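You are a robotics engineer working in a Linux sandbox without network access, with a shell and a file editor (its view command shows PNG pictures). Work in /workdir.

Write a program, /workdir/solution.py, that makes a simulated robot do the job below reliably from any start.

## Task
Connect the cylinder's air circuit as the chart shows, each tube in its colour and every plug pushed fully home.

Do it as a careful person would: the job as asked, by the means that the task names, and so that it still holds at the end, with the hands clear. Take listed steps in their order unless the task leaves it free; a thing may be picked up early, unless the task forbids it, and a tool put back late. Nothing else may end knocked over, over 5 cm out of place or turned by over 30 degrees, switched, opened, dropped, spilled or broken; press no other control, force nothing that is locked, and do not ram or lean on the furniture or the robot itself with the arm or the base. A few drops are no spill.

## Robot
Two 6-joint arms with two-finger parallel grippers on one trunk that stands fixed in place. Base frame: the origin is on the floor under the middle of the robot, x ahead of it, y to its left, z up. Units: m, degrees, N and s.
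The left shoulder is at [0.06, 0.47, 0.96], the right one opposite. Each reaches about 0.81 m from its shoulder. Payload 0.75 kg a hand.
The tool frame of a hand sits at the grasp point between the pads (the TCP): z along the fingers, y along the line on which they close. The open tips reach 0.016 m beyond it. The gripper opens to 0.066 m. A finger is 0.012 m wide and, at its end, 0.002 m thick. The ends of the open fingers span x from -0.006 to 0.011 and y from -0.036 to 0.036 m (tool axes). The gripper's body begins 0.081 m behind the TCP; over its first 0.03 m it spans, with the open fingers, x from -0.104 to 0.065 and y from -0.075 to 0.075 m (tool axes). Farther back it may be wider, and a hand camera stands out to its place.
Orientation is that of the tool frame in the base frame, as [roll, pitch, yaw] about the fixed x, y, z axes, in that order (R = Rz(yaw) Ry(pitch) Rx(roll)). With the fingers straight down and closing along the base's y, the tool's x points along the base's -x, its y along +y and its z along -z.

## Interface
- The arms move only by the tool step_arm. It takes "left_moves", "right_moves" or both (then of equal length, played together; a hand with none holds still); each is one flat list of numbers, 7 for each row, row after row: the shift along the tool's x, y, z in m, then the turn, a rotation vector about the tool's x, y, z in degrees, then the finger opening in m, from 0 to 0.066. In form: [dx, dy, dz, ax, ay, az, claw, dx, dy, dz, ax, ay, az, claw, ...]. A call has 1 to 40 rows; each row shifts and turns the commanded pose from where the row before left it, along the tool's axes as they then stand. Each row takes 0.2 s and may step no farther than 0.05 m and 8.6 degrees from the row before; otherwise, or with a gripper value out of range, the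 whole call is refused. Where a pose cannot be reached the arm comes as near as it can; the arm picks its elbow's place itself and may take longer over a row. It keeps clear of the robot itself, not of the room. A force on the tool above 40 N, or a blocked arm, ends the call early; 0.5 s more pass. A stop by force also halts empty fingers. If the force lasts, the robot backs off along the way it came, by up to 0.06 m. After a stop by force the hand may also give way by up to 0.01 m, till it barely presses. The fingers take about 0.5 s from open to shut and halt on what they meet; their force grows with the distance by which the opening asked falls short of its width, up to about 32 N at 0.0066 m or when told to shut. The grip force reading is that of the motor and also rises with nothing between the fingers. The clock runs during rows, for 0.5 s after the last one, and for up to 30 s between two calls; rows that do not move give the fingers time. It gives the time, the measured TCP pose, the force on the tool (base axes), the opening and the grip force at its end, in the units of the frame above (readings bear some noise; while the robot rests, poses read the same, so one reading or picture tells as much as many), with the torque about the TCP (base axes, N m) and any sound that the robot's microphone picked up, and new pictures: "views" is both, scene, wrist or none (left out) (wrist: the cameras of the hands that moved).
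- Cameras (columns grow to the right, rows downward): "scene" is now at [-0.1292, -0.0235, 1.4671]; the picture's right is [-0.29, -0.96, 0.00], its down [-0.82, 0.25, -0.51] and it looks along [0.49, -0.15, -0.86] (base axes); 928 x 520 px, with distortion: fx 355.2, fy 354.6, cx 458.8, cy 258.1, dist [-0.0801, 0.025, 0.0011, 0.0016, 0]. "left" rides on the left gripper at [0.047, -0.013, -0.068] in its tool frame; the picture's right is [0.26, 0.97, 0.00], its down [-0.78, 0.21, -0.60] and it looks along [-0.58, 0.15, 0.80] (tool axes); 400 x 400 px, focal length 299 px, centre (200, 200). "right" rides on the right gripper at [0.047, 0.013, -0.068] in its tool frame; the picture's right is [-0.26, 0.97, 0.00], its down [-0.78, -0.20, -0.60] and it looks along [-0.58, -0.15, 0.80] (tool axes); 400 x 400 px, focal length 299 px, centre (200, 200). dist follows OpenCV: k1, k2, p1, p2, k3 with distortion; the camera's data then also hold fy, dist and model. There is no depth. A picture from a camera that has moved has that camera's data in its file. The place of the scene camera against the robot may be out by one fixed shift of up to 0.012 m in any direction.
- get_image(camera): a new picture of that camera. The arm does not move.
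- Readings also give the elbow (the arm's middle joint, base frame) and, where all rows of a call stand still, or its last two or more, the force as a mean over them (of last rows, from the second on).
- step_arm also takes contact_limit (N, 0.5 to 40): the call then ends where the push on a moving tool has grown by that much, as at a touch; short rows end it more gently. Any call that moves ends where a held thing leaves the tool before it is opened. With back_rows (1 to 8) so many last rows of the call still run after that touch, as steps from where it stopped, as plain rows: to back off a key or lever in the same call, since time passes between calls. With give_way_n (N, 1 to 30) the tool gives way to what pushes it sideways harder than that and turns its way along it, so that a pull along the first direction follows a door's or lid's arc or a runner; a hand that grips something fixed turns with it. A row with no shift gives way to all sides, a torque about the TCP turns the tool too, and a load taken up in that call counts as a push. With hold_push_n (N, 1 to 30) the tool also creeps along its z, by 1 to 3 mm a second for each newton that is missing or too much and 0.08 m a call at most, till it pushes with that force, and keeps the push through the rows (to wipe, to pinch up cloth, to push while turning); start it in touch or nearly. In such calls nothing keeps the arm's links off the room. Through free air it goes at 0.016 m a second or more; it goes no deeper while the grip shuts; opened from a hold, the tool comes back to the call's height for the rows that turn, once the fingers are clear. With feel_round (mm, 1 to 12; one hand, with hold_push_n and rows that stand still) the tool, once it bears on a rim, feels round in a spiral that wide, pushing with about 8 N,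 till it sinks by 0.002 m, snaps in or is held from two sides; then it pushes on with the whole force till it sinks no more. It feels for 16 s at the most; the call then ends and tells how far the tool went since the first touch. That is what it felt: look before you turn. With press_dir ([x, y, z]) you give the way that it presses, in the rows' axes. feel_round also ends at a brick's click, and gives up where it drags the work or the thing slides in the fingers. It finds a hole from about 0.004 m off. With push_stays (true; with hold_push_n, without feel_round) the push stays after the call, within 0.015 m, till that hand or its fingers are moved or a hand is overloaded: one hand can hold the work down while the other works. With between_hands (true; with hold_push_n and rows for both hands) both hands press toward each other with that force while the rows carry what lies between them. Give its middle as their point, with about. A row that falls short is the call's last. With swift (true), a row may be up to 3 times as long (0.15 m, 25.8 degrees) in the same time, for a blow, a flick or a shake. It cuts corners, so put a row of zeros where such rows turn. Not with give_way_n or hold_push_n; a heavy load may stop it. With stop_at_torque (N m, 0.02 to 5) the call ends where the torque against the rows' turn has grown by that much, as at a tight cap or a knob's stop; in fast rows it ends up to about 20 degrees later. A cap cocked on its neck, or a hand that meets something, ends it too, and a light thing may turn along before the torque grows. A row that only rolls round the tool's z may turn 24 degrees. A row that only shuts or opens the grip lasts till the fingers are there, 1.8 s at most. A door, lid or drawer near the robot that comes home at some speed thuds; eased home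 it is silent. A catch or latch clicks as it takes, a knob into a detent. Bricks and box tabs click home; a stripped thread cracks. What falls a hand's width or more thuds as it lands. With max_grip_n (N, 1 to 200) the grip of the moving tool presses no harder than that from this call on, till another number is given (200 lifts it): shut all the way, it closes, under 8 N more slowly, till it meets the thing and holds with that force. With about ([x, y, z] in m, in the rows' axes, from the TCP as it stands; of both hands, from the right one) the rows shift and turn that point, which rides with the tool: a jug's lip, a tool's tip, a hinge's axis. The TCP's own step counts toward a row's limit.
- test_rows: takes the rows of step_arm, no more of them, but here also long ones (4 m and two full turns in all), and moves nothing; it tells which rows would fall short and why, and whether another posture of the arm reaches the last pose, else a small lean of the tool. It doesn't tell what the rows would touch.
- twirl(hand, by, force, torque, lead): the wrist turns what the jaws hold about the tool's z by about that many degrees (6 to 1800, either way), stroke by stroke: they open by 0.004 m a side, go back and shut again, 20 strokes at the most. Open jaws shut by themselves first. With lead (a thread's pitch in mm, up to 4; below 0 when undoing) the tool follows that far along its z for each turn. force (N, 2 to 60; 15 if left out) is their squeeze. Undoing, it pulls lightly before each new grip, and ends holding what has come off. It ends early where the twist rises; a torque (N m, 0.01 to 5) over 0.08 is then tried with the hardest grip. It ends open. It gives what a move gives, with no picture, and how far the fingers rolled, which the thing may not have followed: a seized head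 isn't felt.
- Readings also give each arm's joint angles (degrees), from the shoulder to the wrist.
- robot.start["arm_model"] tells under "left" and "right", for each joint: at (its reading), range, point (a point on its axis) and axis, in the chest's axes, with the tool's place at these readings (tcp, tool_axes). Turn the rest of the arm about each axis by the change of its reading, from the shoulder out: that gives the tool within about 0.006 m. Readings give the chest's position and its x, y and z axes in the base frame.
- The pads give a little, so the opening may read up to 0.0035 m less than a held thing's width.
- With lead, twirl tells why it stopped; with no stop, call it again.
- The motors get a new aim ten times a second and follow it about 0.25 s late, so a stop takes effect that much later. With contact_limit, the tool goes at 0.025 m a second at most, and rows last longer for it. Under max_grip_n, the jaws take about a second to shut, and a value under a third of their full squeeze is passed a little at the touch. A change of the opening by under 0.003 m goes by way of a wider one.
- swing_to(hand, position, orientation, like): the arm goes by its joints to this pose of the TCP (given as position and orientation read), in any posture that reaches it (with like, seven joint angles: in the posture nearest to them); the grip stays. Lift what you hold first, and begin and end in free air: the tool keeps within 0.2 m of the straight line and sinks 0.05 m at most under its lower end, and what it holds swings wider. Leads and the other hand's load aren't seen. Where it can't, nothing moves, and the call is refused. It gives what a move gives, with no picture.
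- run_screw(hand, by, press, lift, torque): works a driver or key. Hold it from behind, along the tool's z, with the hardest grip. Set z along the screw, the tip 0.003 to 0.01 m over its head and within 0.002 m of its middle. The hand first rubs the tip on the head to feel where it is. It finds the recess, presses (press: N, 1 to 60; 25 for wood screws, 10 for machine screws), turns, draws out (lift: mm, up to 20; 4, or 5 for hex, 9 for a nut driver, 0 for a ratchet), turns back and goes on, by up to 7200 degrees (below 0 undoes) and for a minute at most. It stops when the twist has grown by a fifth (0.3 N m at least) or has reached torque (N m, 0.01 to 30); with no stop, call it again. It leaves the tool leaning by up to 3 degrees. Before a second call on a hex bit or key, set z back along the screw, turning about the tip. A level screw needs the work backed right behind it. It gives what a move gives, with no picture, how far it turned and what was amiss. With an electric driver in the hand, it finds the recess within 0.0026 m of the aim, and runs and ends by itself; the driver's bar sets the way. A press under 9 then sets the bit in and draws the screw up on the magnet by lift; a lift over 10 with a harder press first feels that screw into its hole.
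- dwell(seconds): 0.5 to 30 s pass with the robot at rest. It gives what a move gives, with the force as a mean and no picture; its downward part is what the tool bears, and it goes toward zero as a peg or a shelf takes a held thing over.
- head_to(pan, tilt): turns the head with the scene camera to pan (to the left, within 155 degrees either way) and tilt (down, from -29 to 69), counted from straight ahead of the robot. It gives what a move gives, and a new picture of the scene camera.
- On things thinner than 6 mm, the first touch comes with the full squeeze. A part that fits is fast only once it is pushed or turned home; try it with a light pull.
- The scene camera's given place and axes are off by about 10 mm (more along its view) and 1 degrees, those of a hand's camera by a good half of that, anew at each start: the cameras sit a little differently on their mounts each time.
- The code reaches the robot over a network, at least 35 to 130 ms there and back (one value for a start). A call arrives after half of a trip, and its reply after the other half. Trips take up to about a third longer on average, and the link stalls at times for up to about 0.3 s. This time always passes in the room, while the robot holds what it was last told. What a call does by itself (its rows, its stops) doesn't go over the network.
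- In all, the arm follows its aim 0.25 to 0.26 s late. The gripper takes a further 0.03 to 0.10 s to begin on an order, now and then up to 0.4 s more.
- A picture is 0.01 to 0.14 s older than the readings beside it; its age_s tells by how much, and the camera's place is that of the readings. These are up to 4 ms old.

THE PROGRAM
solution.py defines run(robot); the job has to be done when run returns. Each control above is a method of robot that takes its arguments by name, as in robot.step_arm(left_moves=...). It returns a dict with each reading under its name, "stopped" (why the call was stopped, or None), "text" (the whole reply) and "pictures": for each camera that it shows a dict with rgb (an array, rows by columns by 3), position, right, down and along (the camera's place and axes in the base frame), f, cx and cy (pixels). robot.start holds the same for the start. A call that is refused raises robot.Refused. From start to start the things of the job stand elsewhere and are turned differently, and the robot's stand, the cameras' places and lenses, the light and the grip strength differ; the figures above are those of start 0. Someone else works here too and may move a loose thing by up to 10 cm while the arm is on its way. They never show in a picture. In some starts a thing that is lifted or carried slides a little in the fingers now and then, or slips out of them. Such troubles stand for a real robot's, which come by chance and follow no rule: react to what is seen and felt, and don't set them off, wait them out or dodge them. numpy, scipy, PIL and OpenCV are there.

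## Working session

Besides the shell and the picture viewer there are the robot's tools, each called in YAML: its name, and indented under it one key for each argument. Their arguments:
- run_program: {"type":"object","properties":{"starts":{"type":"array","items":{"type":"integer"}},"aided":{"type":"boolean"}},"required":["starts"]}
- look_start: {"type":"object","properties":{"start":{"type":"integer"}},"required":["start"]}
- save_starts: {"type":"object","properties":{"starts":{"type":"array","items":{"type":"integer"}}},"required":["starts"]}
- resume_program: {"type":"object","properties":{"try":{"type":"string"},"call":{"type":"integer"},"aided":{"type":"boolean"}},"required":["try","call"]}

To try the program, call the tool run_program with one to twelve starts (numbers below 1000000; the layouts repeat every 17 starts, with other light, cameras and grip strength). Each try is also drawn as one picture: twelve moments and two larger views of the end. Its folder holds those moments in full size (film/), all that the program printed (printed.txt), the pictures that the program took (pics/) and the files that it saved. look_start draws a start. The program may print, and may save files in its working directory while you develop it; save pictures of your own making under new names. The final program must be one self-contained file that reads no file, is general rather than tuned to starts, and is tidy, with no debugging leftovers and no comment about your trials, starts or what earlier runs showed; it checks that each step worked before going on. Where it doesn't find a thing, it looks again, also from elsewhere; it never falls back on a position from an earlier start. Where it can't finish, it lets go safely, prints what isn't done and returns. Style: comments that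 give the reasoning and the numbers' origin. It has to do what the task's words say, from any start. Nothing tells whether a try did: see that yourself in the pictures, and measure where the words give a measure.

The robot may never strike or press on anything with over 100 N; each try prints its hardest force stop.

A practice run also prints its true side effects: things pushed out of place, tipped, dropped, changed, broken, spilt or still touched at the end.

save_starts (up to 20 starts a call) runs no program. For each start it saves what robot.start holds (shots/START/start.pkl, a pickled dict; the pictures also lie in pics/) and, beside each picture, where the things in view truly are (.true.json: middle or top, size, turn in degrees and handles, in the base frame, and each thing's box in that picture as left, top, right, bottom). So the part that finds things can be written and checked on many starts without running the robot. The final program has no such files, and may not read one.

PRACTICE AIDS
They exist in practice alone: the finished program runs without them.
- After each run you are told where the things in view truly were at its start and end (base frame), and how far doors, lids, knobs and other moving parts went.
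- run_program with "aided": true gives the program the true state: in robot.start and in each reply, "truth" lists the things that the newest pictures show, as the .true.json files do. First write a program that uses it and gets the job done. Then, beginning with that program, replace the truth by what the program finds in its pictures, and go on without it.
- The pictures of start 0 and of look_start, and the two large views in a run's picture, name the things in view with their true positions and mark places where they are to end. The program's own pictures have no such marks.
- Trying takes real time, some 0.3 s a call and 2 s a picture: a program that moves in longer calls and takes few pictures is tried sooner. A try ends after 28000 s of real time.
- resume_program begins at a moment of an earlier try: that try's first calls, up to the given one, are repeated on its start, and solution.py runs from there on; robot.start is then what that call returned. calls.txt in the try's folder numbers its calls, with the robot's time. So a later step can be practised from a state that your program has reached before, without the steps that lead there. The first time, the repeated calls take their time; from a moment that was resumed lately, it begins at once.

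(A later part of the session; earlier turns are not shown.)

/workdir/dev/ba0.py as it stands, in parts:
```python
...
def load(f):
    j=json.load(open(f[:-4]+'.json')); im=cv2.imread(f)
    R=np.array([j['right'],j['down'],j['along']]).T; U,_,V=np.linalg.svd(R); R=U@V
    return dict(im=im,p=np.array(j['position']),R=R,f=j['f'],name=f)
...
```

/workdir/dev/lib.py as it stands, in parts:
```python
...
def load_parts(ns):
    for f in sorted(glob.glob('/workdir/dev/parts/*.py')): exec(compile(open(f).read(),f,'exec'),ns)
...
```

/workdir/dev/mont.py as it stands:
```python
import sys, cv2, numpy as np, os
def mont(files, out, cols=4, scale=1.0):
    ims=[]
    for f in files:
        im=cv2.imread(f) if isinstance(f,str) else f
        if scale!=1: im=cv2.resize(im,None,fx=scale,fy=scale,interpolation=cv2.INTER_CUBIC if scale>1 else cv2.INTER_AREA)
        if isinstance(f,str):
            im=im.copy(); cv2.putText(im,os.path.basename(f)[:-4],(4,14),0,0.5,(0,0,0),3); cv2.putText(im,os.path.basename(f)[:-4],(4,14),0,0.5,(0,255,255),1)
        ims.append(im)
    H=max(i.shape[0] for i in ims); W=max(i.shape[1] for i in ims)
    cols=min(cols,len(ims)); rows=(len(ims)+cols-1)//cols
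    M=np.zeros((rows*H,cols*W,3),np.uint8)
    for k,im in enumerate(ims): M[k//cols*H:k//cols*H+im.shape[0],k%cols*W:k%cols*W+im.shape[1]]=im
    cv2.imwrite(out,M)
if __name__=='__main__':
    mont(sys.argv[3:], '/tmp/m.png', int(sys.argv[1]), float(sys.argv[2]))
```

View /tmp/m1.png

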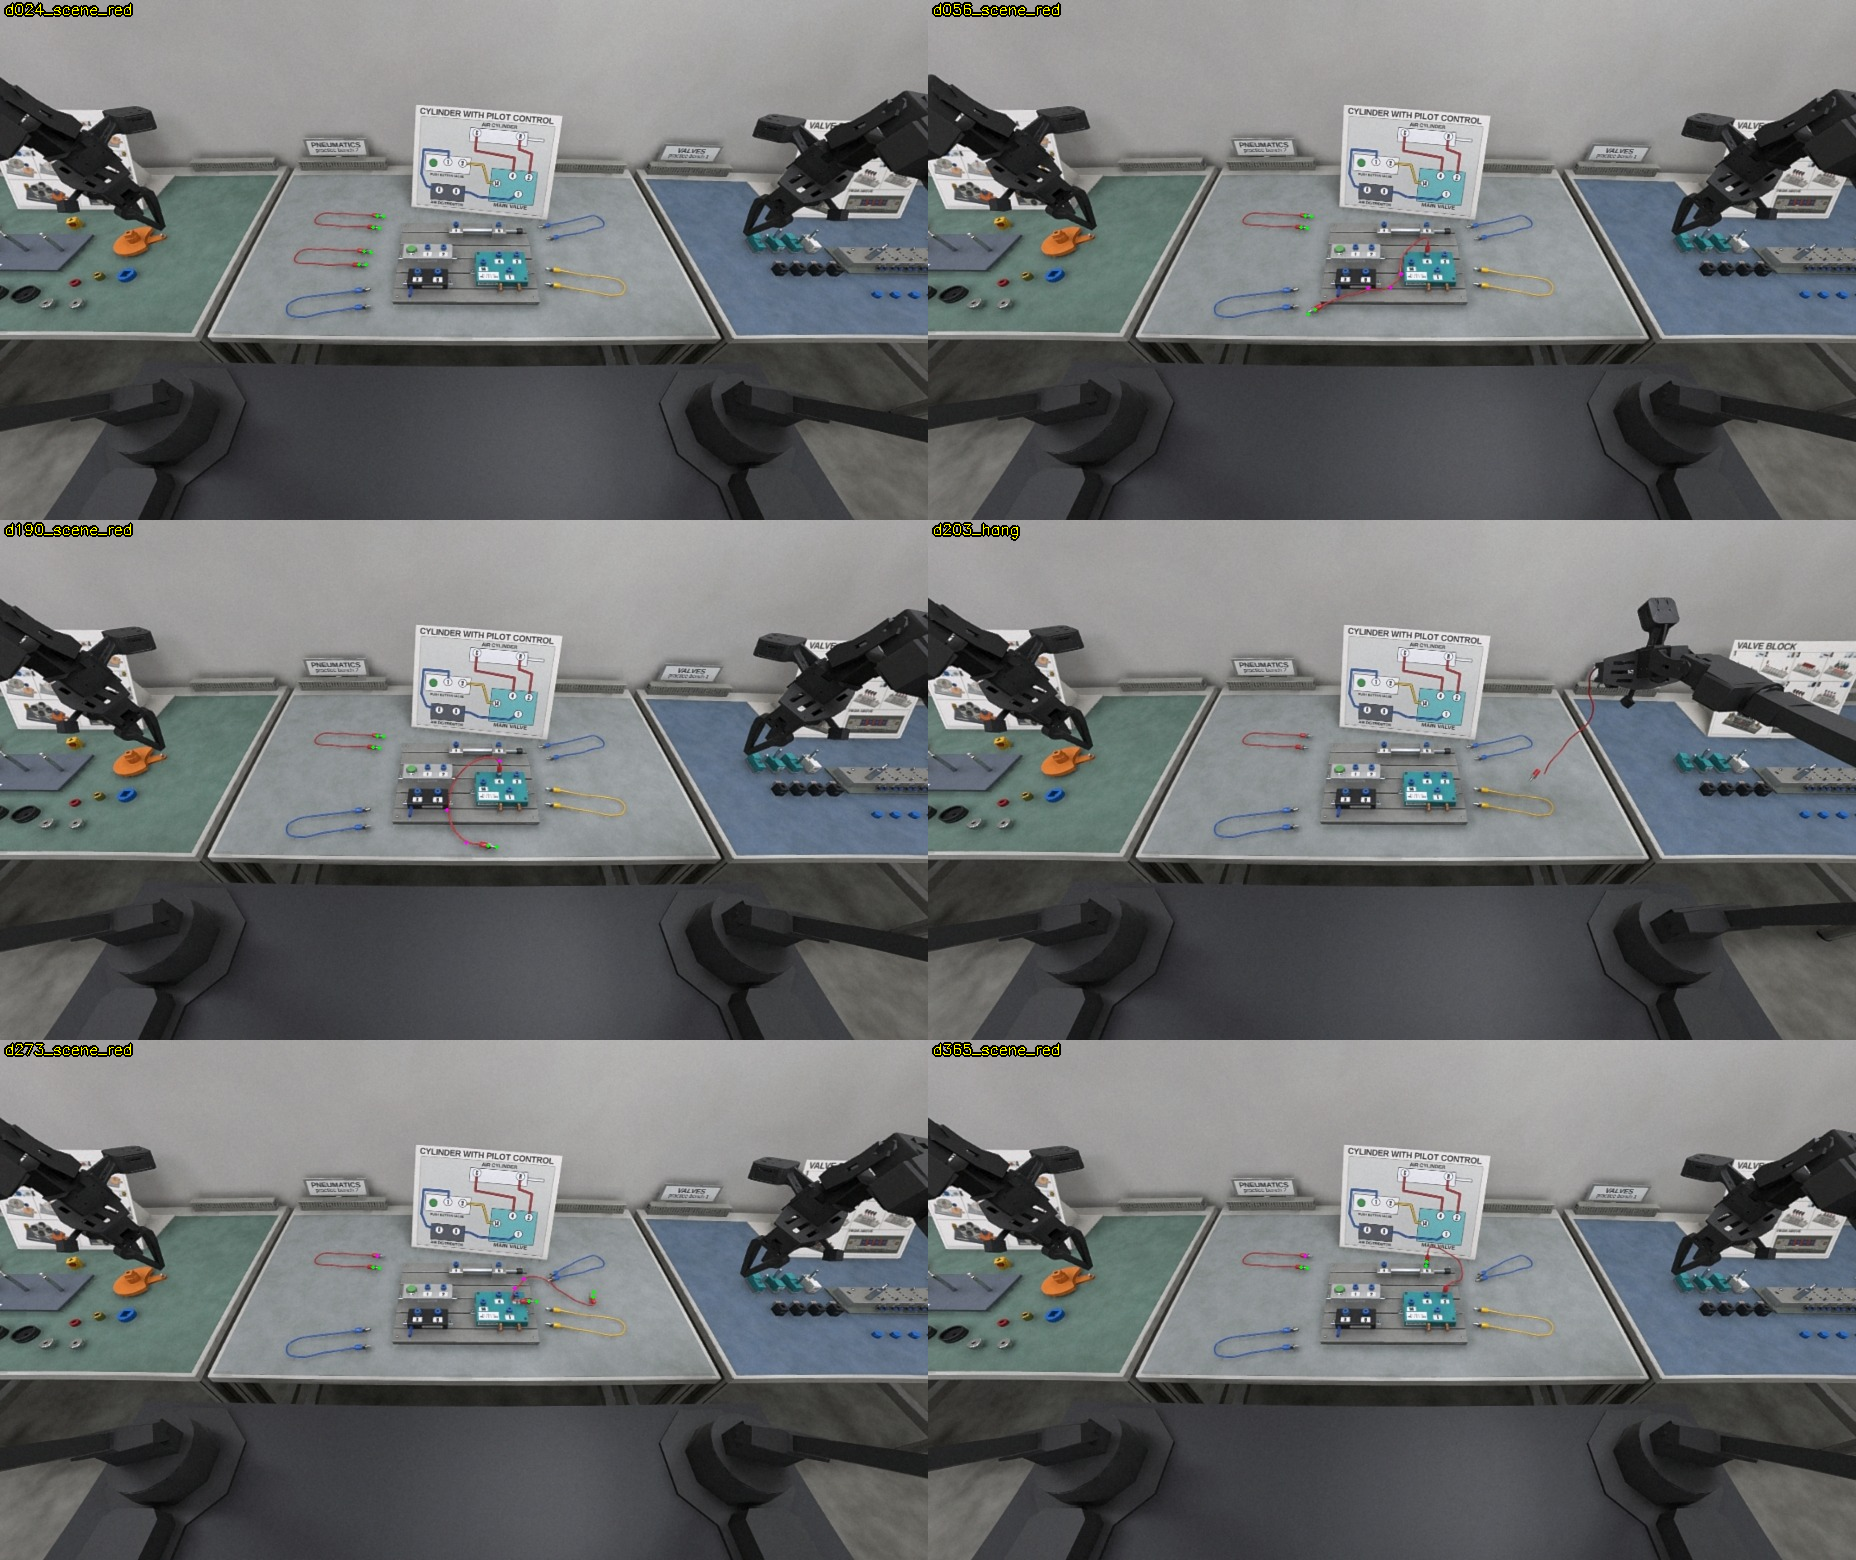

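View /tmp/m2.png

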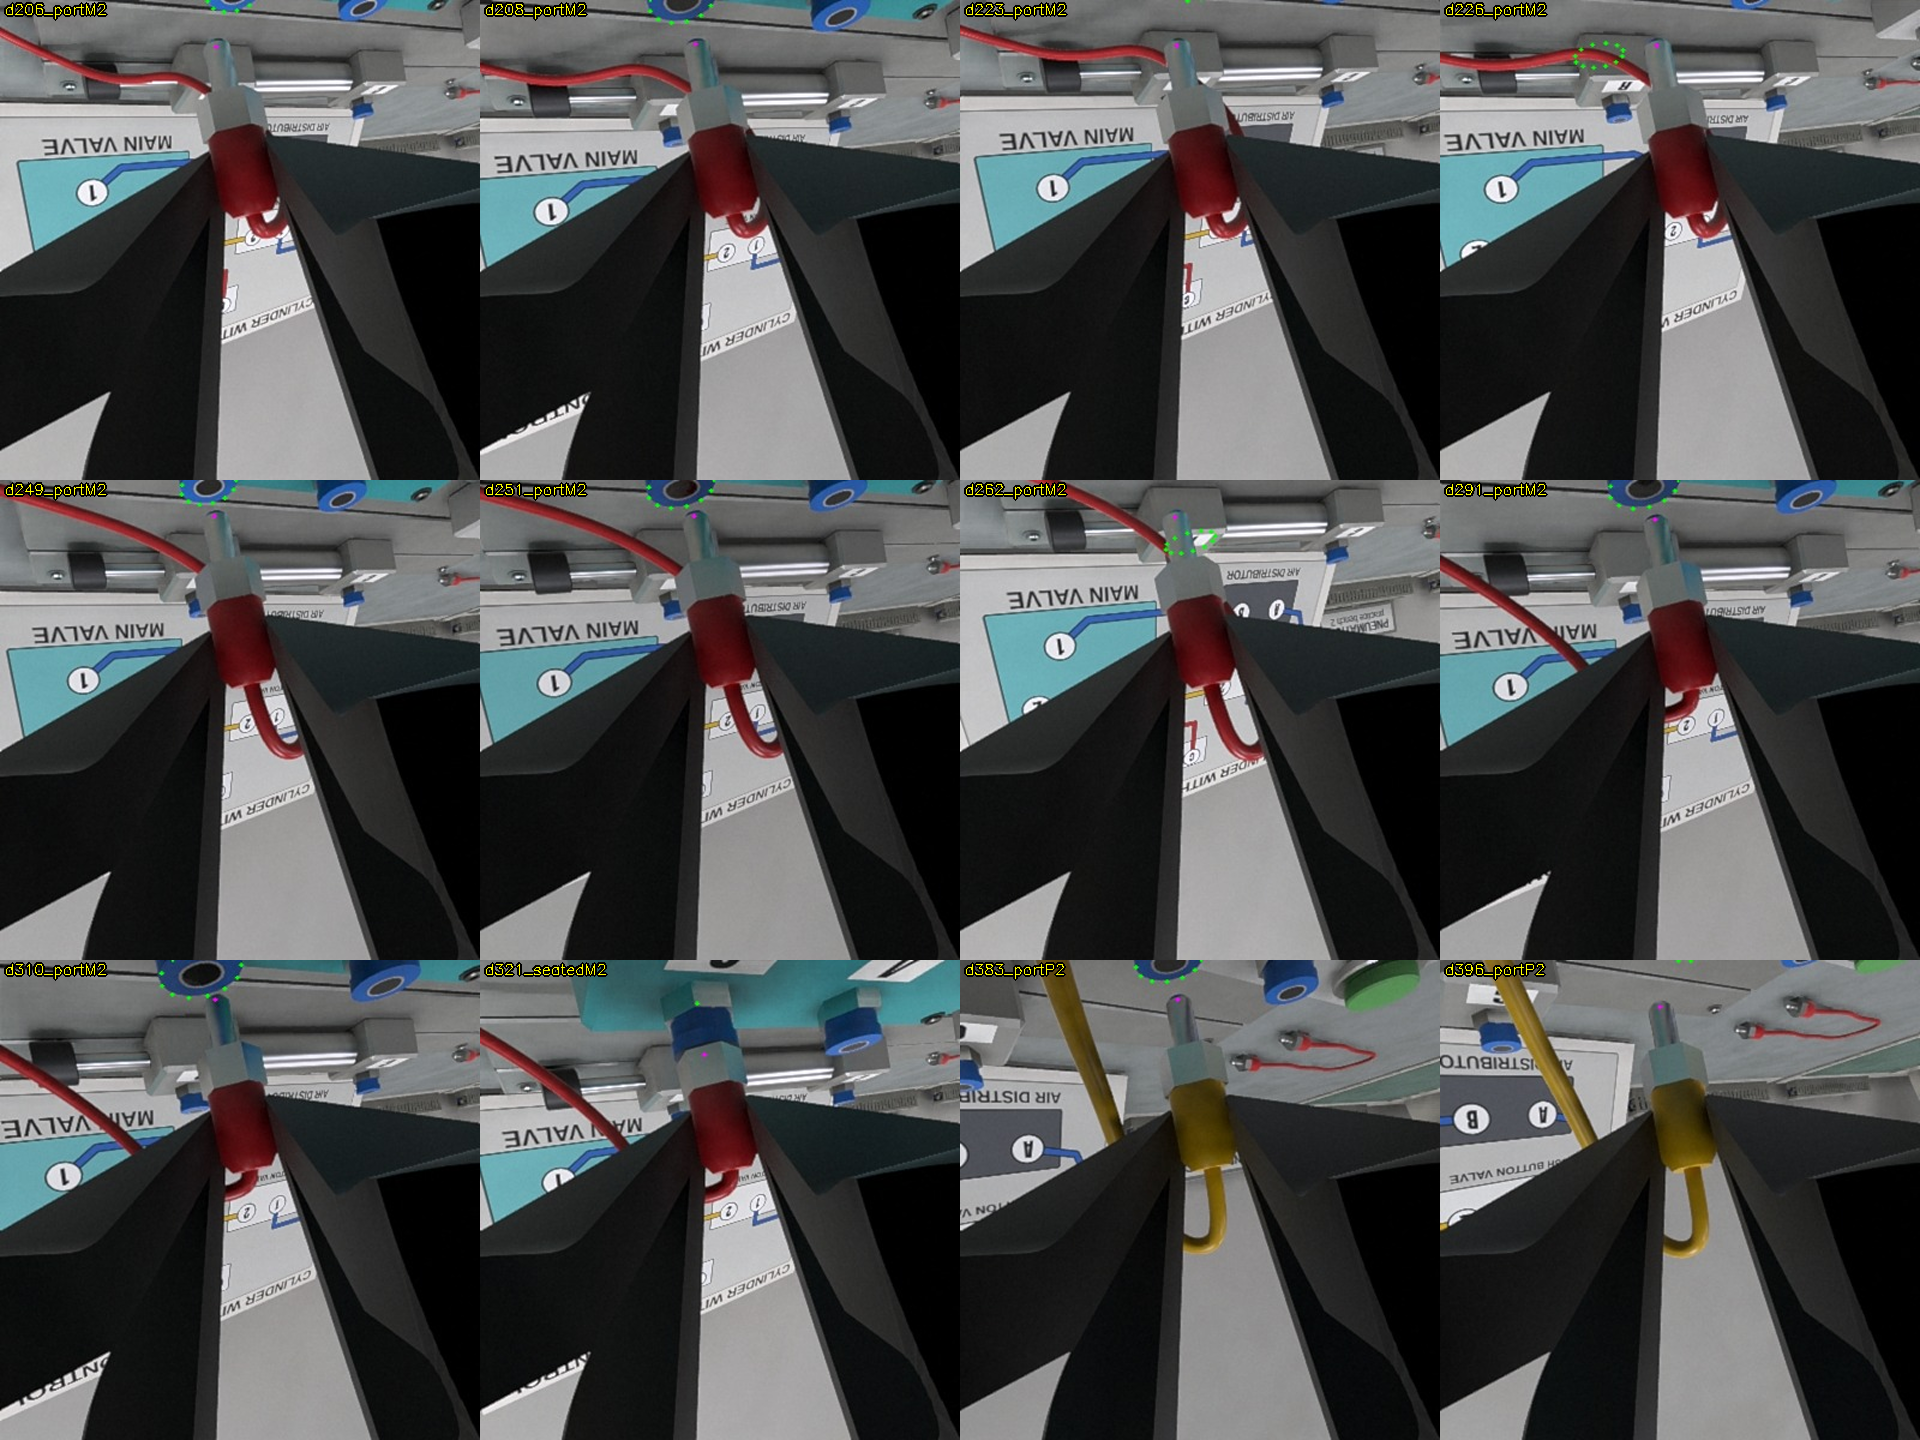

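```bash
cd /workdir/runs; cat 017_start7/dbg.txt | grep -v '   held\|   grasp' | cut -c1-170 | sed 's/the commanded pose is now.*//; s/it sank and bears.*/SANK/'
```

```text
  8 survey left shift [0.9 2.3 6. ] 0.27 [-12.8  12.8   0.3] [-0.2  2.7  3. ] 5
 14 survey right shift [-2.6 -0.4 -5.9] 0.27 [-17.4  11.3   3.2] [ 1.7 -0.3 -0.3] 4
 17 survey right shift [-2.6 -0.4 -5.9] 0.27 [-14.7  10.4   3.6] [ 1.6 -0.2 -0.5] 5
 20 bench [ 0.384 -0.071  0.791] scene error [-13.8  11.6   0. ] [array([1. , 1.2, 0.3]), array([-1. , -1.2,  3.6])]
 21 scene red 0.80 (-10,309) -69; 0.76 (39,334) -59; 0.71 (127,306) -109; 0.69 (174,283) -109; 0.48 (-45,489) 119;
 21 FIRST red C Grasp(cost=0.0, hand='left', slant=55, swing=0, roll=0, flipped=False) [-10.1 309.9 -44.7] site [ 54.5 303.9 -44.7] 110
 23   lying 0.46 [-4.1 -5.9  2. ] yaw -70->-63 pitch 4
 25   lying 0.46 [6.5 1.2 1.9] yaw -63->-62 pitch 3
 28   down [0.1 0.  1. ] [-6.2  4.7  8.1]
 37   port C 0.61 [-0.2  0.   0.2] tip [-12.5  13.3  15.7] tilt [-2.0406  1.4022]
 39   port C 0.59 [ 1.7 -1.2 -2.1] tip [-4.5  2.4  8.4] tilt [-1.1058  0.3705]
 42   settled [0.2 0.4 4.3]
 43   touch [ 1.  -0.3 -0.3] [-4.4  4.6  5.6]
 44 !! step_arm t 82.5 stopped: stopped in row 5 (left hand): SANK
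 44   felt [ 2.3 -0.2 -6.6] [-3.4  2.5  2.7] ['the left tool went since the first touch: [-0.0006, 0.0007, -0.0066]', 'stopped in row 5 (left hand): SANK
 45   push 6 [ 2.3 -0.2 -6.8] [-2.   1.4  6.2]
 46   push 11 [ 2.4 -0.1 -6.7] [ 1.3 -2.7  7.5]
 47   push 16 [ 1.7  0.4 -8.3] [ 6.5 -6.1 10.6]
 48    heard: snap
 48   push 21 [  0.9   1.7 -12.2] [ 6.6 -7.4 14.2]
 50   seated tip [  0.5   2.8 -12.2]
 56 scene red 0.71 (56,372) 160; 0.60 (123,305) -120; 0.57 (169,282) -120;
 56   gaps [0. 0. 0.]
 56 SECOND red M4 Grasp(cost=0.6, hand='left', slant=58, swing=0, roll=0, flipped=False)
 58   lying 0.36 [-11.5  -3.6   3.3] yaw 160->156 pitch -6
 60   lying 0.38 [ 0.7 -0.3  1.8] yaw 156->156 pitch -7
 65   down [ 0.6 -0.6  0.2] [-3.5  2.3  1.1]
 70   port M4 0.33 [ 1.8  1.8 -0.2] tip [-14.5  19.2  22.5] tilt [-3.0552  4.6341]
 72   port M4 0.50 [ 0.5 -0.5  0.5] tip [0.1 1.4 4.7] tilt [-0.2622 -0.2907]
 77   settled [0.6 0.8 3.3]
 78   touch [-0.8  0.5 -1.3] [-3.2  3.4  4. ]
 79   felt [-0.3 -1.6 -8.9] [10.5 -5.8  5.3] ['the left tool went since the first touch: [-0.0007, -0.0015, -0.0065]']
 80   push 6 [-0.5 -1.3 -8.9] [ 9.4 -4.8  5. ]
 81   push 11 [-0.9 -0.9 -9.6] [10.4 -4.  11. ]
 82    heard: snap
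 82   push 16 [ -1.5   0.8 -11.9] [11.9 -6.9 14.8]
 84   seated tip [ -1.8   1.6 -11.8]
 90 scene red 0.71 (127,306) -109; 0.69 (174,283) -109; 0.51 (81,-55) 160;
 90 relocate Grasp(cost=0.0, hand='left', slant=90, swing=0, roll=0, flipped=True) [-160.    -9.3  -44.7] -90
 92   lying 0.39 [-10.   -3.7   0.3] yaw -110->-116 pitch 13
 94   lying 0.42 [ 1.2 -0.8  0.1] yaw -116->-110 pitch 6
 96   down [-0.9  0.8  3.3] [-8.3  4.5  8.9]
108 scene red 0.88 (-157,-10) -90; 0.87 (-110,218) 10; 0.67 (-164,96) -100;
108 FIRST red M2 Grasp(cost=0.0, hand='right', slant=55, swing=0, roll=0, flipped=False) [-157.7  -10.9  -44.7] site [ -99.  -304.5  -44.7] -120
109    right hand out of reach, approached as far as the arm can: row 23 (row 23: the arm would meet the robot's body; short by 0.005 m and 0.0 degrees)
111   lying 0.44 [-7.5  2.2 -7.8] yaw -90->-75 pitch -10
112    right hand out of reach, approached as far as the arm can: row 2 (row 2: the arm would meet the robot's body; short by 0.004 m and 1.0 degrees)
116 scene red 0.89 (-112,219) 20; 0.87 (-157,-10) -90; 0.68 (-160,98) -90;
116 FIRST red M2 Grasp(cost=0.0, hand='right', slant=55, swing=0, roll=0, flipped=False) [-157.7  -10.7  -44.7] site [ -99.  -304.5  -44.7] -120
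117    right hand out of reach, approached as far as the arm can: row 23 (row 23: the arm would meet the robot's body; short by 0.016 m and 1.0 degrees)
119   lying 0.43 [ -7.6   1.8 -10.8] yaw -90->-75 pitch -9
120    right hand out of reach, approached as far as the arm can: row 2 (row 2: the arm would meet the robot's body; short by 0.009 m and 2.0 degrees)
124 scene red 0.88 (-112,219) 20; 0.86 (-157,-10) -90; 0.71 (-160,96) -90;
124 FIRST red M2 Grasp(cost=0.0, hand='right', slant=55, swing=0, roll=0, flipped=False) [-157.7  -10.7  -44.7] site [ -99.  -304.5  -44.7] -120
125    right hand out of reach, approached as far as the arm can: row 23 (row 23: the arm would meet the robot's body; short by 0.017 m and 1.0 degrees)
127   lying 0.46 [-7.6  2.4 -7.1] yaw -90->-78 pitch -12
128    right hand out of reach, approached as far as the arm can: row 2 (row 2: the arm would meet the robot's body; short by 0.007 m and 2.0 degrees)
132 scene red 0.89 (-112,219) 20; 0.86 (-157,-10) -90; 0.71 (-160,96) -90;
132 FIRST red M2 Grasp(cost=0.0, hand='right', slant=55, swing=0, roll=0, flipped=False) [-157.7  -10.7  -44.7] site [ -99.  -304.5  -44.7] -120
133    right hand out of reach, approached as far as the arm can: row 23 (row 23: the arm would meet the robot's body; short by 0.022 m and 2.0 degrees)
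135   lying 0.43 [-7.5  1.6 -7.4] yaw -90->-76 pitch -9
136    right hand out of reach, approached as far as the arm can: row 2 (row 2: the arm would meet the robot's body; short by 0.013 m and 4.0 degrees)
140 scene red 0.88 (-112,220) 20; 0.85 (-157,-10) -90; 0.72 (-160,96) -90;
140 FIRST red M2 Grasp(cost=0.0, hand='right', slant=55, swing=0, roll=0, flipped=False) [-157.7  -10.7  -44.7] site [ -99.  -304.5  -44.7] -120
141    right hand out of reach, approached as far as the arm can: row 22 (row 22: the arm would meet the robot's body; short by 0.007 m and 1.0 degrees)
142    right hand out of reach, approached as far as the arm can: row 11 (row 11: the arm would meet the robot's body; short by 0.009 m and 1.0 degrees)
143    right hand out of reach, approached as far as the arm can: row 11 (row 11: the arm would meet the robot's body; short by 0.008 m and 1.0 degrees)
147 scene red 0.90 (-112,220) 20; 0.82 (-157,-10) -90; 0.71 (-162,96) -90;
147 FIRST red M2 Grasp(cost=0.0, hand='right', slant=55, swing=0, roll=0, flipped=False) [-157.7  -10.7  -44.7] site [ -99.  -304.5  -44.7] -120
148    right hand out of reach, approached as far as the arm can: row 23 (row 23: the arm would meet the robot's body; short by 0.018 m and 1.0 degrees)
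150   lying 0.43 [-7.5  1.4 -8.3] yaw -90->-75 pitch -11
151    right hand out of reach, approached as far as the arm can: row 2 (row 2: the arm would meet the robot's body; short by 0.005 m and 2.0 degrees)
155 scene red 0.89 (-112,220) 20; 0.83 (-157,-10) -90; 0.72 (-162,96) -90;
155 FIRST red M2 Grasp(cost=0.0, hand='right', slant=55, swing=0, roll=0, flipped=False) [-157.7  -10.7  -44.7] site [ -99.  -304.5  -44.7] -120
156    right hand out of reach, approached as far as the arm can: row 23 (row 23: the arm would meet the robot's body; short by 0.022 m and 2.0 degrees)
158   lying 0.44 [ -7.6   2.  -10.4] yaw -90->-76 pitch -13
159    right hand out of reach, approached as far as the arm can: row 2 (row 2: the arm would meet the robot's body; short by 0.011 m and 3.0 degrees)
163 scene yellow 0.70 (-45,-207) 90; 0.67 (7,-216) 80; 0.42 (-34,-399) -30;
163 FIRST yellow P2 Grasp(cost=0.0, hand='right', slant=55, swing=0, roll=0, flipped=False) [ -45.3 -207.2  -44.7] site [-184.9   16.5  -44.7] -160
165   lying 0.44 [ 4.2 -9.6  3.3] yaw 90->83 pitch 4
167   lying 0.51 [-1.7 -2.6 -5.5] yaw 83->82 pitch 1
170   down [-0.3  0.   0.5] [-4.  -2.4  7.4]
179   port P2 0.25 [-2.5 -8.2  0.6] tip [-7.9 -6.1 14.9] tilt [1.197  3.1635]
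181   port P2 0.55 [2.6 4.  2. ] tip [-2.8 -3.2  7.8] tilt [-1.9551 -1.6473]
184   settled [ 0.1 -0.5  3.6]
185   touch [-0.5 -0.7 -2.3] [-1.6 -1.8  3.4]
186 !! step_arm t 356.7 stopped: stopped in row 5 (right hand): SANK
186   felt [ -0.3  -0.7 -10.9] [-1.3  0.2  0.8] ['the right tool went since the first touch: [-0.0002, -0.0002, -0.0067]', 'stopped in row 5 (right hand): it sank and bea
187   push 6 [ -0.3  -0.7 -10.9] [2.  3.1 2. ]
188   push 11 [ -0.1  -0.8 -11. ] [3.6 5.7 5.8]
189   push 16 [ -0.   -1.1 -11.2] [ 4.5  8.1 11. ]
190   push 21 [ -0.5  -1.3 -11.6] [ 7.3  9.5 12. ]
193 !! step_arm t 362.6 stopped: stopped in row 1 (right hand): the force on the tool passed its limit at 40 N (the readings are from after the stop); the commanded pose 
194   port P2 0.21 [ 0.5  0.3 -6.8] tip [ 1.3  2.9 -3.9] tilt [-2.0805 -1.6131]
202 scene yellow 0.74 (79,101) -170; 0.64 (-123,-56) -160; 0.49 (-23,18) -80;
202 relocate Grasp(cost=1.0, hand='right', slant=105, swing=0, roll=0, flipped=True) [-160.  -129.3  -44.7] -110
204   lying 0.45 [-7.  -2.   8.3] yaw -160->-153 pitch -21
205    right hand out of reach, approached as far as the arm can: row 13 (row 13: the arm would meet the robot's body; short by 0.003 m and 1.0 degrees)
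209 scene yellow 0.74 (79,101) -170; 0.64 (-123,-56) -160; 0.42 (-30,77) -149;
209 relocate Grasp(cost=1.0, hand='right', slant=105, swing=0, roll=0, flipped=True) [-160.  -129.3  -44.7] -110
211   lying 0.42 [-8.4 -1.9  6.4] yaw -160->-153 pitch -21
213   lying 0.50 [-2.8 -3.6 -2.9] yaw -153->-153 pitch -19
214    right hand out of reach, approached as far as the arm can: row 1 (row 1: the arm would meet the robot's body; short by 0.03 m and 3.0 degrees)
215    right hand out of reach, approached as far as the arm can: row 1 (row 1: the arm would meet the robot's body; short by 0.037 m and 3.0 degrees)
216    right hand out of reach, approached as far as the arm can: row 1 (row 1: the arm would meet the robot's body; short by 0.037 m and 3.0 degrees)
217    right hand out of reach, approached as far as the arm can: row 1 (row 1: the arm would meet the robot's body; short by 0.037 m and 3.0 degrees)
218    right hand out of reach, approached as far as the arm can: row 1 (row 1: the arm would meet the robot's body; short by 0.037 m and 3.0 degrees)
219    right hand out of reach, approached as far as the arm can: row 1 (row 1: the arm would meet the robot's body; short by 0.039 m and 2.0 degrees)
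220    right hand out of reach, approached as far as the arm can: row 1 (row 1: the arm would meet the robot's body; short by 0.04 m and 3.0 degrees)
220   down [ 6.8  7.3 42.3] [-0.2 -0.4  1.2]
221    right hand out of reach, approached as far as the arm can: row 1 (row 1: the arm would meet the robot's body; short by 0.001 m and 5.0 degrees)
221   missed, gap 0.0
227 scene yellow 0.75 (79,101) -170; 0.64 (-123,-56) -160; 0.44 (-30,77) -149;
227 relocate Grasp(cost=1.0, hand='right', slant=105, swing=0, roll=0, flipped=True) [-160.  -129.3  -44.7] -110
229   lying 0.45 [-7.4 -2.5  6.8] yaw -160->-153 pitch -21
230    right hand out of reach, approached as far as the arm can: row 16 (row 16: the arm would meet the robot's body; short by 0.003 m and 1.0 degrees)
234 scene yellow 0.75 (79,101) -170; 0.64 (-123,-56) -160; 0.43 (-29,78) -149;
234 relocate Grasp(cost=1.0, hand='right', slant=105, swing=0, roll=0, flipped=True) [-160.  -129.3  -44.7] -110
236   lying 0.48 [-7.6 -1.8  8.2] yaw -160->-153 pitch -21
238   lying 0.50 [-3.3 -3.5 -3.8] yaw -153->-154 pitch -21
239    right hand out of reach, approached as far as the arm can: row 1 (row 1: the arm would meet the robot's body; short by 0.029 m and 3.0 degrees)
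240    right hand out of reach, approached as far as the arm can: row 1 (row 1: the arm would meet the robot's body; short by 0.037 m and 3.0 degrees)
241    right hand out of reach, approached as far as the arm can: row 1 (row 1: the arm would meet the robot's body; short by 0.033 m and 2.0 degrees)
242    right hand out of reach, approached as far as the arm can: row 1 (row 1: the arm would meet the robot's body; short by 0.037 m and 2.0 degrees)
243    right hand out of reach, approached as far as the arm can: row 1 (row 1: the arm would meet the robot's body; short by 0.034 m and 2.0 degrees)
244    right hand out of reach, approached as far as the arm can: row 1 (row 1: the arm would meet the robot's body; short by 0.039 m and 3.0 degrees)
245    right hand out of reach, approached as far as the arm can: row 1 (row 1: the arm would meet the robot's body; short by 0.038 m and 3.0 degrees)
245   down [ 8.1  4.6 42.9] [-0.3  0.2  2.2]
246    right hand out of reach, approached as far as the arm can: row 1 (row 1: the arm would meet the robot's body; short by 0.001 m and 5.0 degrees)
246   missed, gap 0.0
252 scene yellow 0.74 (79,101) -170; 0.65 (-123,-56) -160; 0.42 (-30,77) -149;
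252 relocate Grasp(cost=1.0, hand='right', slant=105, swing=0, roll=0, flipped=True) [-160.  -129.3  -44.7] -110
254   lying 0.43 [-8.1 -2.3  5.7] yaw -160->-152 pitch -20
255    right hand out of reach, approached as far as the arm can: row 11 (row 11: the arm would meet the robot's body; short by 0.003 m and 1.0 degrees)
259 scene yellow 0.75 (79,101) -170; 0.64 (-123,-56) -160; 0.49 (-23,18) -80;
259 relocate Grasp(cost=1.0, hand='right', slant=105, swing=0, roll=0, flipped=True) [-160.  -129.3  -44.7] -110
261   lying 0.43 [-8.1 -2.3  6.1] yaw -160->-154 pitch -22
263   lying 0.48 [-3.2 -2.4 -2.9] yaw -154->-153 pitch -21
264    right hand out of reach, approached as far as the arm can: row 1 (row 1: the arm would meet the robot's body; short by 0.032 m and 3.0 degrees)
265    right hand out of reach, approached as far as the arm can: row 1 (row 1: the arm would meet the robot's body; short by 0.039 m and 3.0 degrees)
266    right hand out of reach, approached as far as the arm can: row 1 (row 1: the arm would meet the robot's body; short by 0.033 m and 3.0 degrees)
267    right hand out of reach, approached as far as the arm can: row 1 (row 1: the arm would meet the robot's body; short by 0.037 m and 3.0 degrees)
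268    right hand out of reach, approached as far as the arm can: row 1 (row 1: the arm would meet the robot's body; short by 0.034 m and 3.0 degrees)
269    right hand out of reach, approached as far as the arm can: row 1 (row 1: the arm would meet the robot's body; short by 0.043 m and 3.0 degrees)
270    right hand out of reach, approached as far as the arm can: row 1 (row 1: the arm would meet the robot's body; short by 0.042 m and 3.0 degrees)
270   down [ 7.3  6.7 43.8] [-0.2  1.3  1.2]
271    right hand out of reach, approached as far as the arm can: row 1 (row 1: the arm would meet the robot's body; short by 0.001 m and 5.0 degrees)
271   missed, gap 0.0
277 scene yellow 0.75 (79,101) -170; 0.64 (-123,-56) -160; 0.44 (-30,77) -149;
277 relocate Grasp(cost=1.0, hand='right', slant=105, swing=0, roll=0, flipped=True) [-160.  -129.3  -44.7] -110
279   lying 0.44 [-7.6 -2.3  6.9] yaw -160->-153 pitch -21
280    right hand out of reach, approached as far as the arm can: row 17 (row 17: the arm would meet the robot's body; short by 0.003 m and 1.0 degrees)
284 scene blue 0.84 (-119,348) -160; 0.80 (-58,273) -140; 0.63 (110,-218) 59; 0.63 (157,-244) 59; 0.47 (-64,363) 10;
284 FIRST blue A Grasp(cost=0.0, hand='left', slant=55, swing=0, roll=0, flipped=False) [-119.6  348.6  -44.7] site [-120.5  398.9  -44.7] 110
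286   lying 0.40 [-9.4 -6.3  5.5] yaw -160->-157 pitch 3
```

```bash
cd /workdir/runs/017_start7; python3 - <<'E'
import cv2,numpy as np
fs=['d056_scene_red.jpg','d090_scene_red.jpg','d108_scene_red.jpg','d202_scene_yellow.jpg']
ims=[cv2.resize(cv2.imread(f)[130:400,230:730],None,fx=1.9,fy=1.9,interpolation=cv2.INTER_CUBIC) for f in fs]
h=cv2.imread('../017_start0/d203_hang.jpg'); 
import glob
hs=[cv2.resize(cv2.imread(f)[40:400,:],None,fx=950/928,fy=513/360) for f in sorted(glob.glob('*hang*'))[:2]]
hs=[cv2.resize(x,(950,513)) for x in hs]
cv2.imwrite('/tmp/m.png',np.vstack([np.hstack(ims[:2]),np.hstack(ims[2:]),np.hstack(hs)]))
E
```

```text
(no output)
```

View /tmp/m.png

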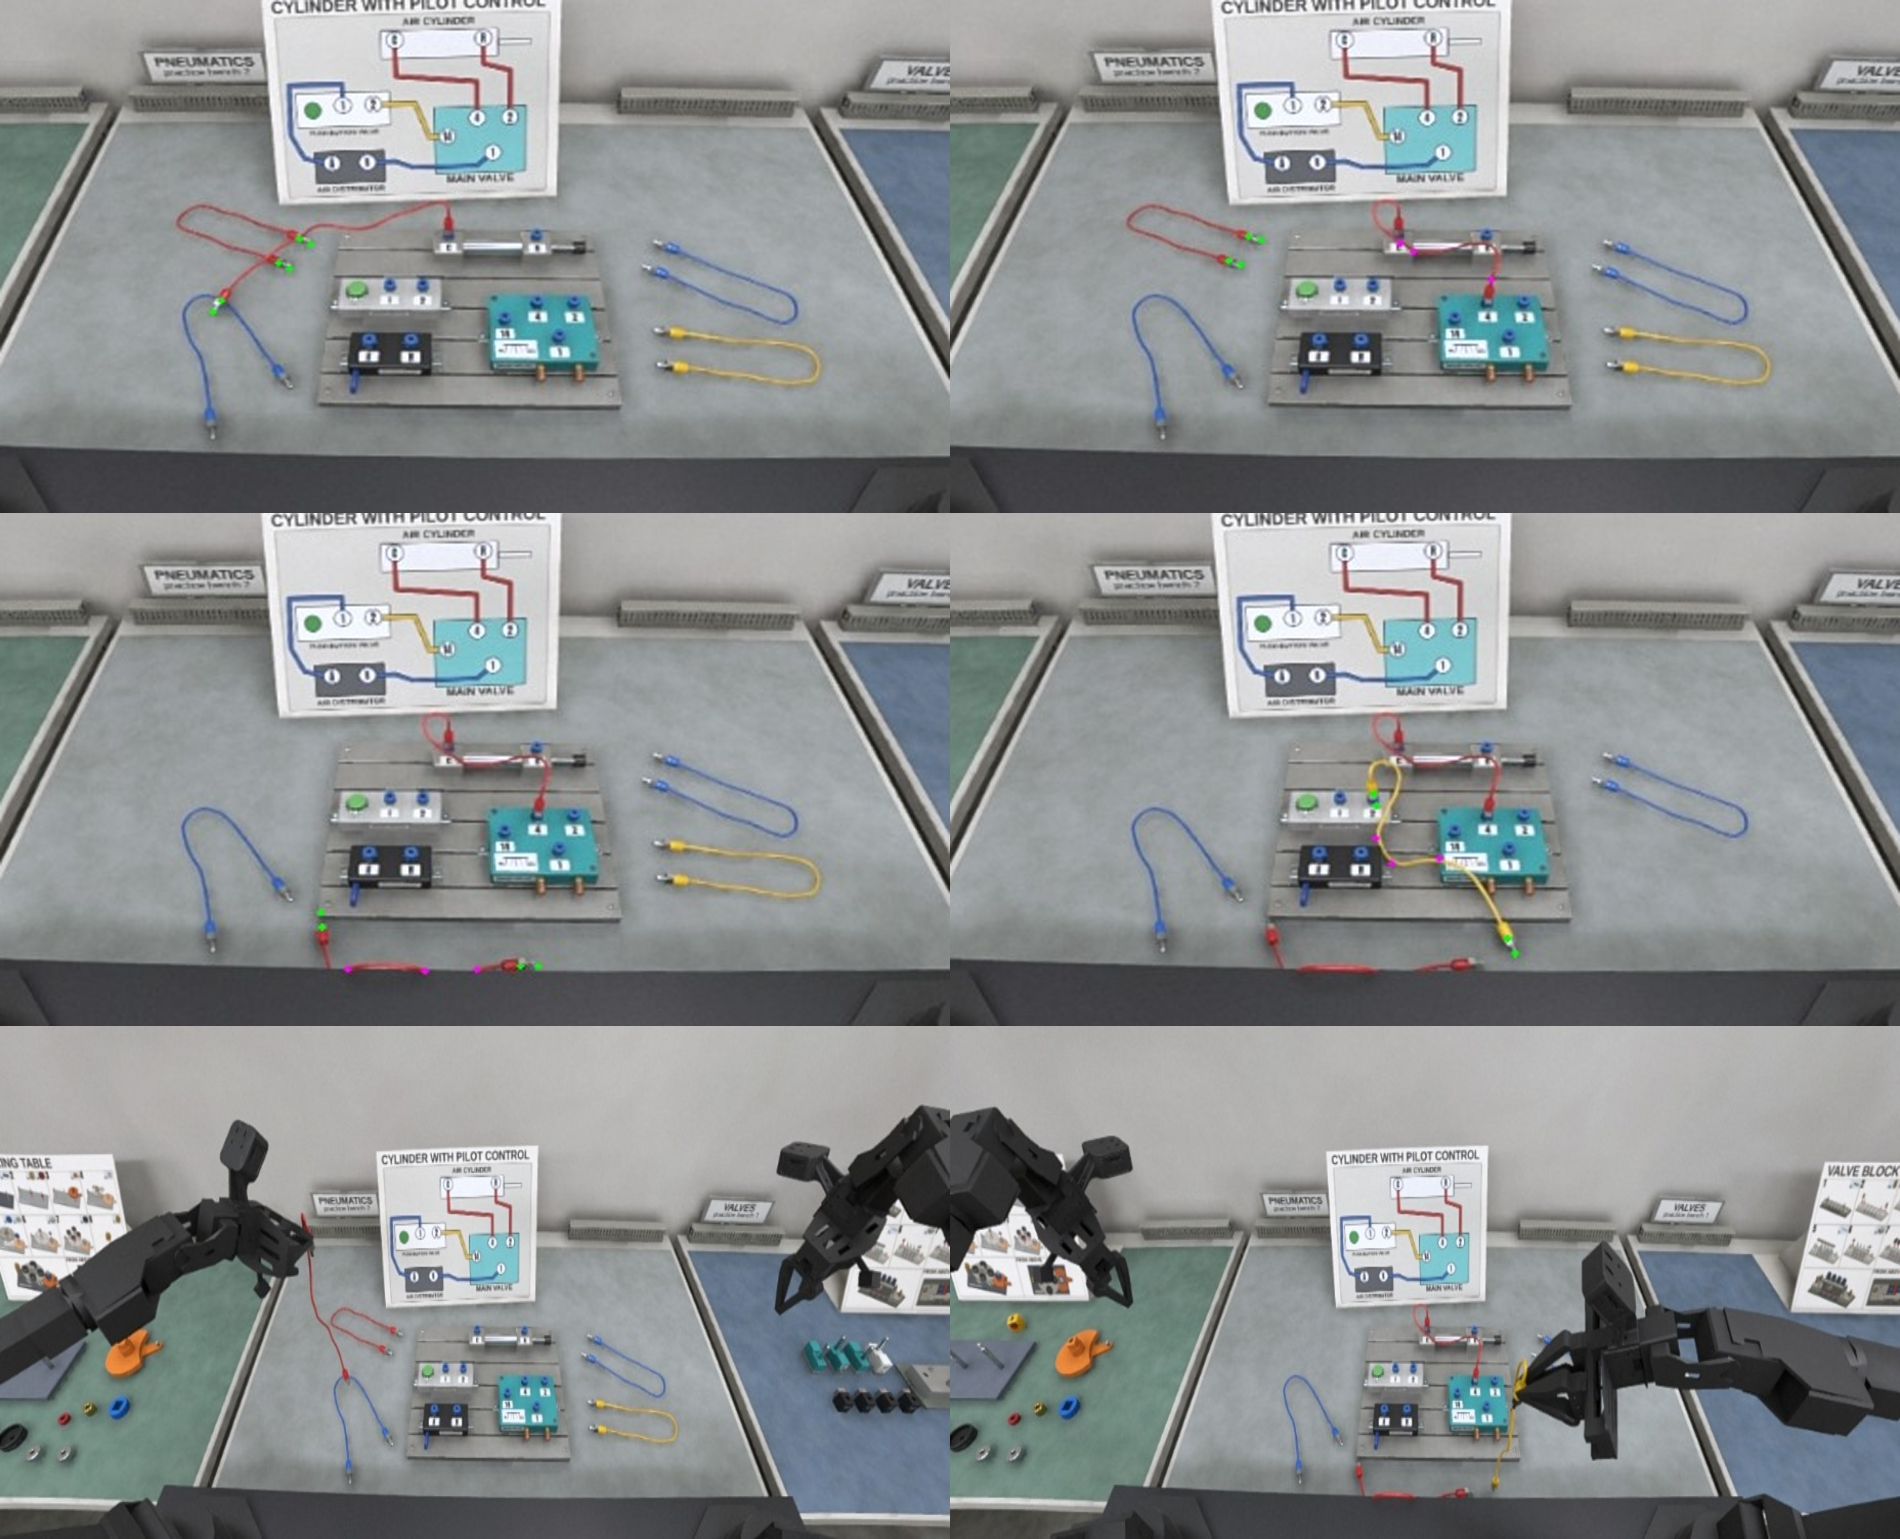

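```bash
cd /workdir/dev; python3 - <<'E'
from lib import *
ns={}; load_parts(ns)
def show(run,a,b,h):
    for n,name,kw,r in pickle.load(open('/workdir/runs/%s/log.pkl'%run,'rb')):
        if a<=n<=b and h+'_position' in r: print(n,name,len(kw.get(h+'_moves',[]))//7,r.get('t'),r.get(h+'_position'),r.get(h+'_orientation'),r.get(h+'_force'),r.get(h+'_moment'),r.get(h+'_finger_gap'),r.get(h+'_joint angles'),[l for l in r['text'].split('\n') if 'heard' in l])
show('017_start7',184,194,'right'); print()
show('017_start0',345,355,'right'); print()
show('017_start0',42,50,'left')
E
grep -i -A12 'side eff\|truly' ../runs/017_start7/printed.txt | head -20; ls ../runs/017_start7 | grep -v jpg
```

```text
184 step_arm 1 341.7 [0.4281, 0.0185, 0.8391] [-179.6, 55.0, -126.2] [-0.4, 0.4, 0.9] [0.0, 0.03, -0.03] 0.0115 [52.9, 37.8, 0.0, 95.8, -2.5, -8.5, 1.9] []
185 step_arm 1 342.4 [0.4274, 0.0181, 0.8332] [-179.8, 55.3, -126.4] [-1.6, -1.8, 3.4] [-0.18, 0.17, 0.05] 0.0115 [52.9, 38.5, 0.0, 96.1, -2.2, -9.8, 1.7] []
186 step_arm 5 356.7 [0.4273, 0.0176, 0.8244] [179.9, 56.2, -126.9] [-1.3, 0.2, 0.8] [-0.17, 0.13, -0.04] 0.0114 [52.9, 39.7, 0.0, 96.7, -0.9, -12.5, 0.8] []
187 step_arm 1 357.4 [0.4273, 0.0175, 0.8244] [179.9, 56.3, -126.9] [2.0, 3.1, 2.0] [-0.1, 0.11, -0.06] 0.0114 [52.9, 39.7, 0.0, 96.8, -0.9, -12.8, 0.8] []
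188 step_arm 1 358.2 [0.4274, 0.0174, 0.8243] [-179.9, 56.4, -126.7] [3.6, 5.7, 5.8] [0.19, -0.1, 0.01] 0.0114 [52.9, 39.7, 0.0, 96.8, -0.8, -12.8, 0.6] []
189 step_arm 1 359.0 [0.4275, 0.0172, 0.8241] [180.0, 56.3, -127.3] [4.5, 8.1, 11.0] [0.15, -0.1, 0.04] 0.0114 [53.1, 39.7, 0.0, 96.8, 1.3, -12.8, -1.1] []
190 step_arm 1 359.8 [0.4271, 0.017, 0.8237] [-180.0, 56.2, -126.9] [7.3, 9.5, 12.0] [0.33, -0.24, -0.01] 0.0114 [52.9, 39.7, 0.0, 96.8, -0.6, -12.7, 0.4] []
191 step_arm 2 360.8 [0.4268, 0.0171, 0.8238] [179.9, 56.1, -127.2] [-1.0, -2.7, -4.6] [0.02, -0.05, 0.02] 0.0114 [53.0, 39.7, 0.0, 96.8, 0.0, -12.6, 0.0] []
192 step_arm 1 361.6 [0.4258, 0.0161, 0.8242] [-179.8, 55.3, -127.1] [12.2, 15.8, -14.6] [0.26, -0.19, 0.06] 0.0115 [53.1, 39.3, 0.0, 96.8, 1.8, -11.4, -1.7] []
193 step_arm 1 362.6 [0.4225, 0.0076, 0.8317] [179.9, 55.1, -127.3] [-2.0, -4.1, 3.3] [-0.07, 0.08, -0.06] 0.0 [52.8, 37.2, 0.0, 99.1, -0.1, -11.3, 0.1] []

345 step_arm 1 516.8 [0.6144, -0.1303, 0.8307] [-176.1, 55.7, -135.7] [3.5, 2.0, -3.7] [-0.08, 0.0, -0.12] 0.0116 [28.8, 44.8, 0.0, 84.0, -65.8, -9.7, 56.7] []
346 step_arm 1 517.6 [0.6147, -0.1302, 0.8247] [-175.5, 55.8, -134.2] [-1.7, -1.2, 3.5] [-0.06, -0.03, -0.06] 0.0116 [28.5, 45.6, 0.0, 83.8, -64.7, -10.9, 54.4] []
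347 step_arm 5 527.3 [0.6153, -0.1301, 0.8166] [-177.4, 56.8, -135.2] [-1.5, -0.1, -1.3] [-0.06, 0.18, 0.06] 0.0116 [28.0, 46.9, 0.0, 83.7, -60.4, -13.2, 50.4] []
348 step_arm 1 528.1 [0.6152, -0.1303, 0.8168] [-177.6, 56.8, -135.0] [5.7, 4.8, 0.3] [0.03, -0.18, -0.07] 0.0116 [27.8, 46.9, 0.0, 83.7, -61.3, -13.6, 51.1] []
349 step_arm 1 529.0 [0.6151, -0.1304, 0.8166] [-177.4, 56.9, -134.7] [6.2, 3.2, 8.9] [0.13, -0.23, -0.11] 0.0116 [27.8, 46.9, 0.0, 83.8, -61.1, -13.7, 50.7] []
350 step_arm 1 529.8 [0.6152, -0.1305, 0.8166] [-177.5, 56.8, -134.9] [3.3, 2.7, 10.7] [0.23, -0.09, 0.16] 0.0116 [27.8, 46.9, 0.0, 83.7, -61.3, -13.6, 51.0] []
351 step_arm 1 530.6 [0.6146, -0.1308, 0.8156] [-177.0, 56.7, -134.2] [8.7, 7.5, 11.9] [0.22, -0.29, -0.02] 0.0116 [27.8, 47.0, 0.0, 83.8, -61.2, -13.6, 50.5] []
352 step_arm 2 531.5 [0.6148, -0.1308, 0.8152] [-177.9, 56.5, -135.2] [-0.4, 0.4, -3.0] [0.02, 0.08, 0.09] 0.0116 [27.8, 47.0, 0.0, 83.6, -62.5, -13.5, 52.3] []
353 step_arm 1 532.3 [0.6144, -0.1307, 0.8152] [-178.1, 56.0, -136.5] [15.4, 11.3, -14.2] [0.29, -0.22, 0.14] 0.0116 [28.1, 46.8, 0.0, 83.7, -62.1, -12.3, 52.8] []
354 step_arm 1 533.3 [0.6101, -0.139, 0.8231] [-178.1, 55.7, -136.7] [-3.3, -4.2, 3.9] [-0.03, 0.0, -0.02] 0.0 [27.7, 44.7, 0.0, 86.2, -62.2, -12.4, 52.7] []

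43 step_arm 1 76.3 [0.4957, -0.1155, 0.8303] [174.5, 52.0, 119.8] [-5.4, 6.8, 3.2] [0.11, 0.09, 0.0] 0.0116 [53.4, 60.5, 0.0, 49.7, -0.6, 17.6, -3.6] []
44 step_arm 5 87.9 [0.4964, -0.1171, 0.8236] [175.0, 53.6, 120.3] [1.2, -1.7, 4.7] [0.27, 0.15, -0.02] 0.0116 [53.3, 61.2, 0.0, 50.4, 0.6, 14.6, -4.4] []
45 step_arm 1 88.7 [0.4965, -0.1174, 0.8235] [175.0, 54.1, 120.3] [-4.4, 4.8, 6.6] [0.16, 0.23, -0.01] 0.0116 [53.4, 61.2, 0.0, 50.7, 0.3, 13.9, -4.1] []
46 step_arm 1 89.5 [0.4964, -0.1175, 0.8234] [174.9, 54.1, 120.3] [-0.4, -0.5, 11.0] [0.2, 0.11, 0.01] 0.0116 [53.4, 61.2, 0.0, 50.8, 0.2, 13.8, -3.9] []
47 step_arm 1 90.4 [0.4959, -0.1172, 0.8221] [174.8, 54.2, 120.2] [6.0, -7.1, 9.5] [-0.36, -0.21, 0.0] 0.0116 [53.4, 61.2, 0.0, 51.1, -0.3, 13.4, -3.5] []
48 step_arm 1 91.1 [0.4958, -0.1164, 0.8196] [175.2, 53.9, 120.6] [9.9, -12.6, 16.3] [-0.24, -0.17, 0.0] 0.0116 [53.4, 61.3, 0.0, 51.2, 0.2, 13.5, -3.8] ['heard: snap']
49 step_arm 2 92.1 [0.4958, -0.1162, 0.8198] [175.0, 53.7, 119.9] [-4.1, 4.3, -7.1] [-0.08, -0.14, -0.03] 0.0116 [53.2, 61.2, 0.0, 51.2, 2.2, 13.7, -6.2] []
calls.txt
dbg.txt
film
film.png
log.pkl
pics
printed.txt
solution.py
```

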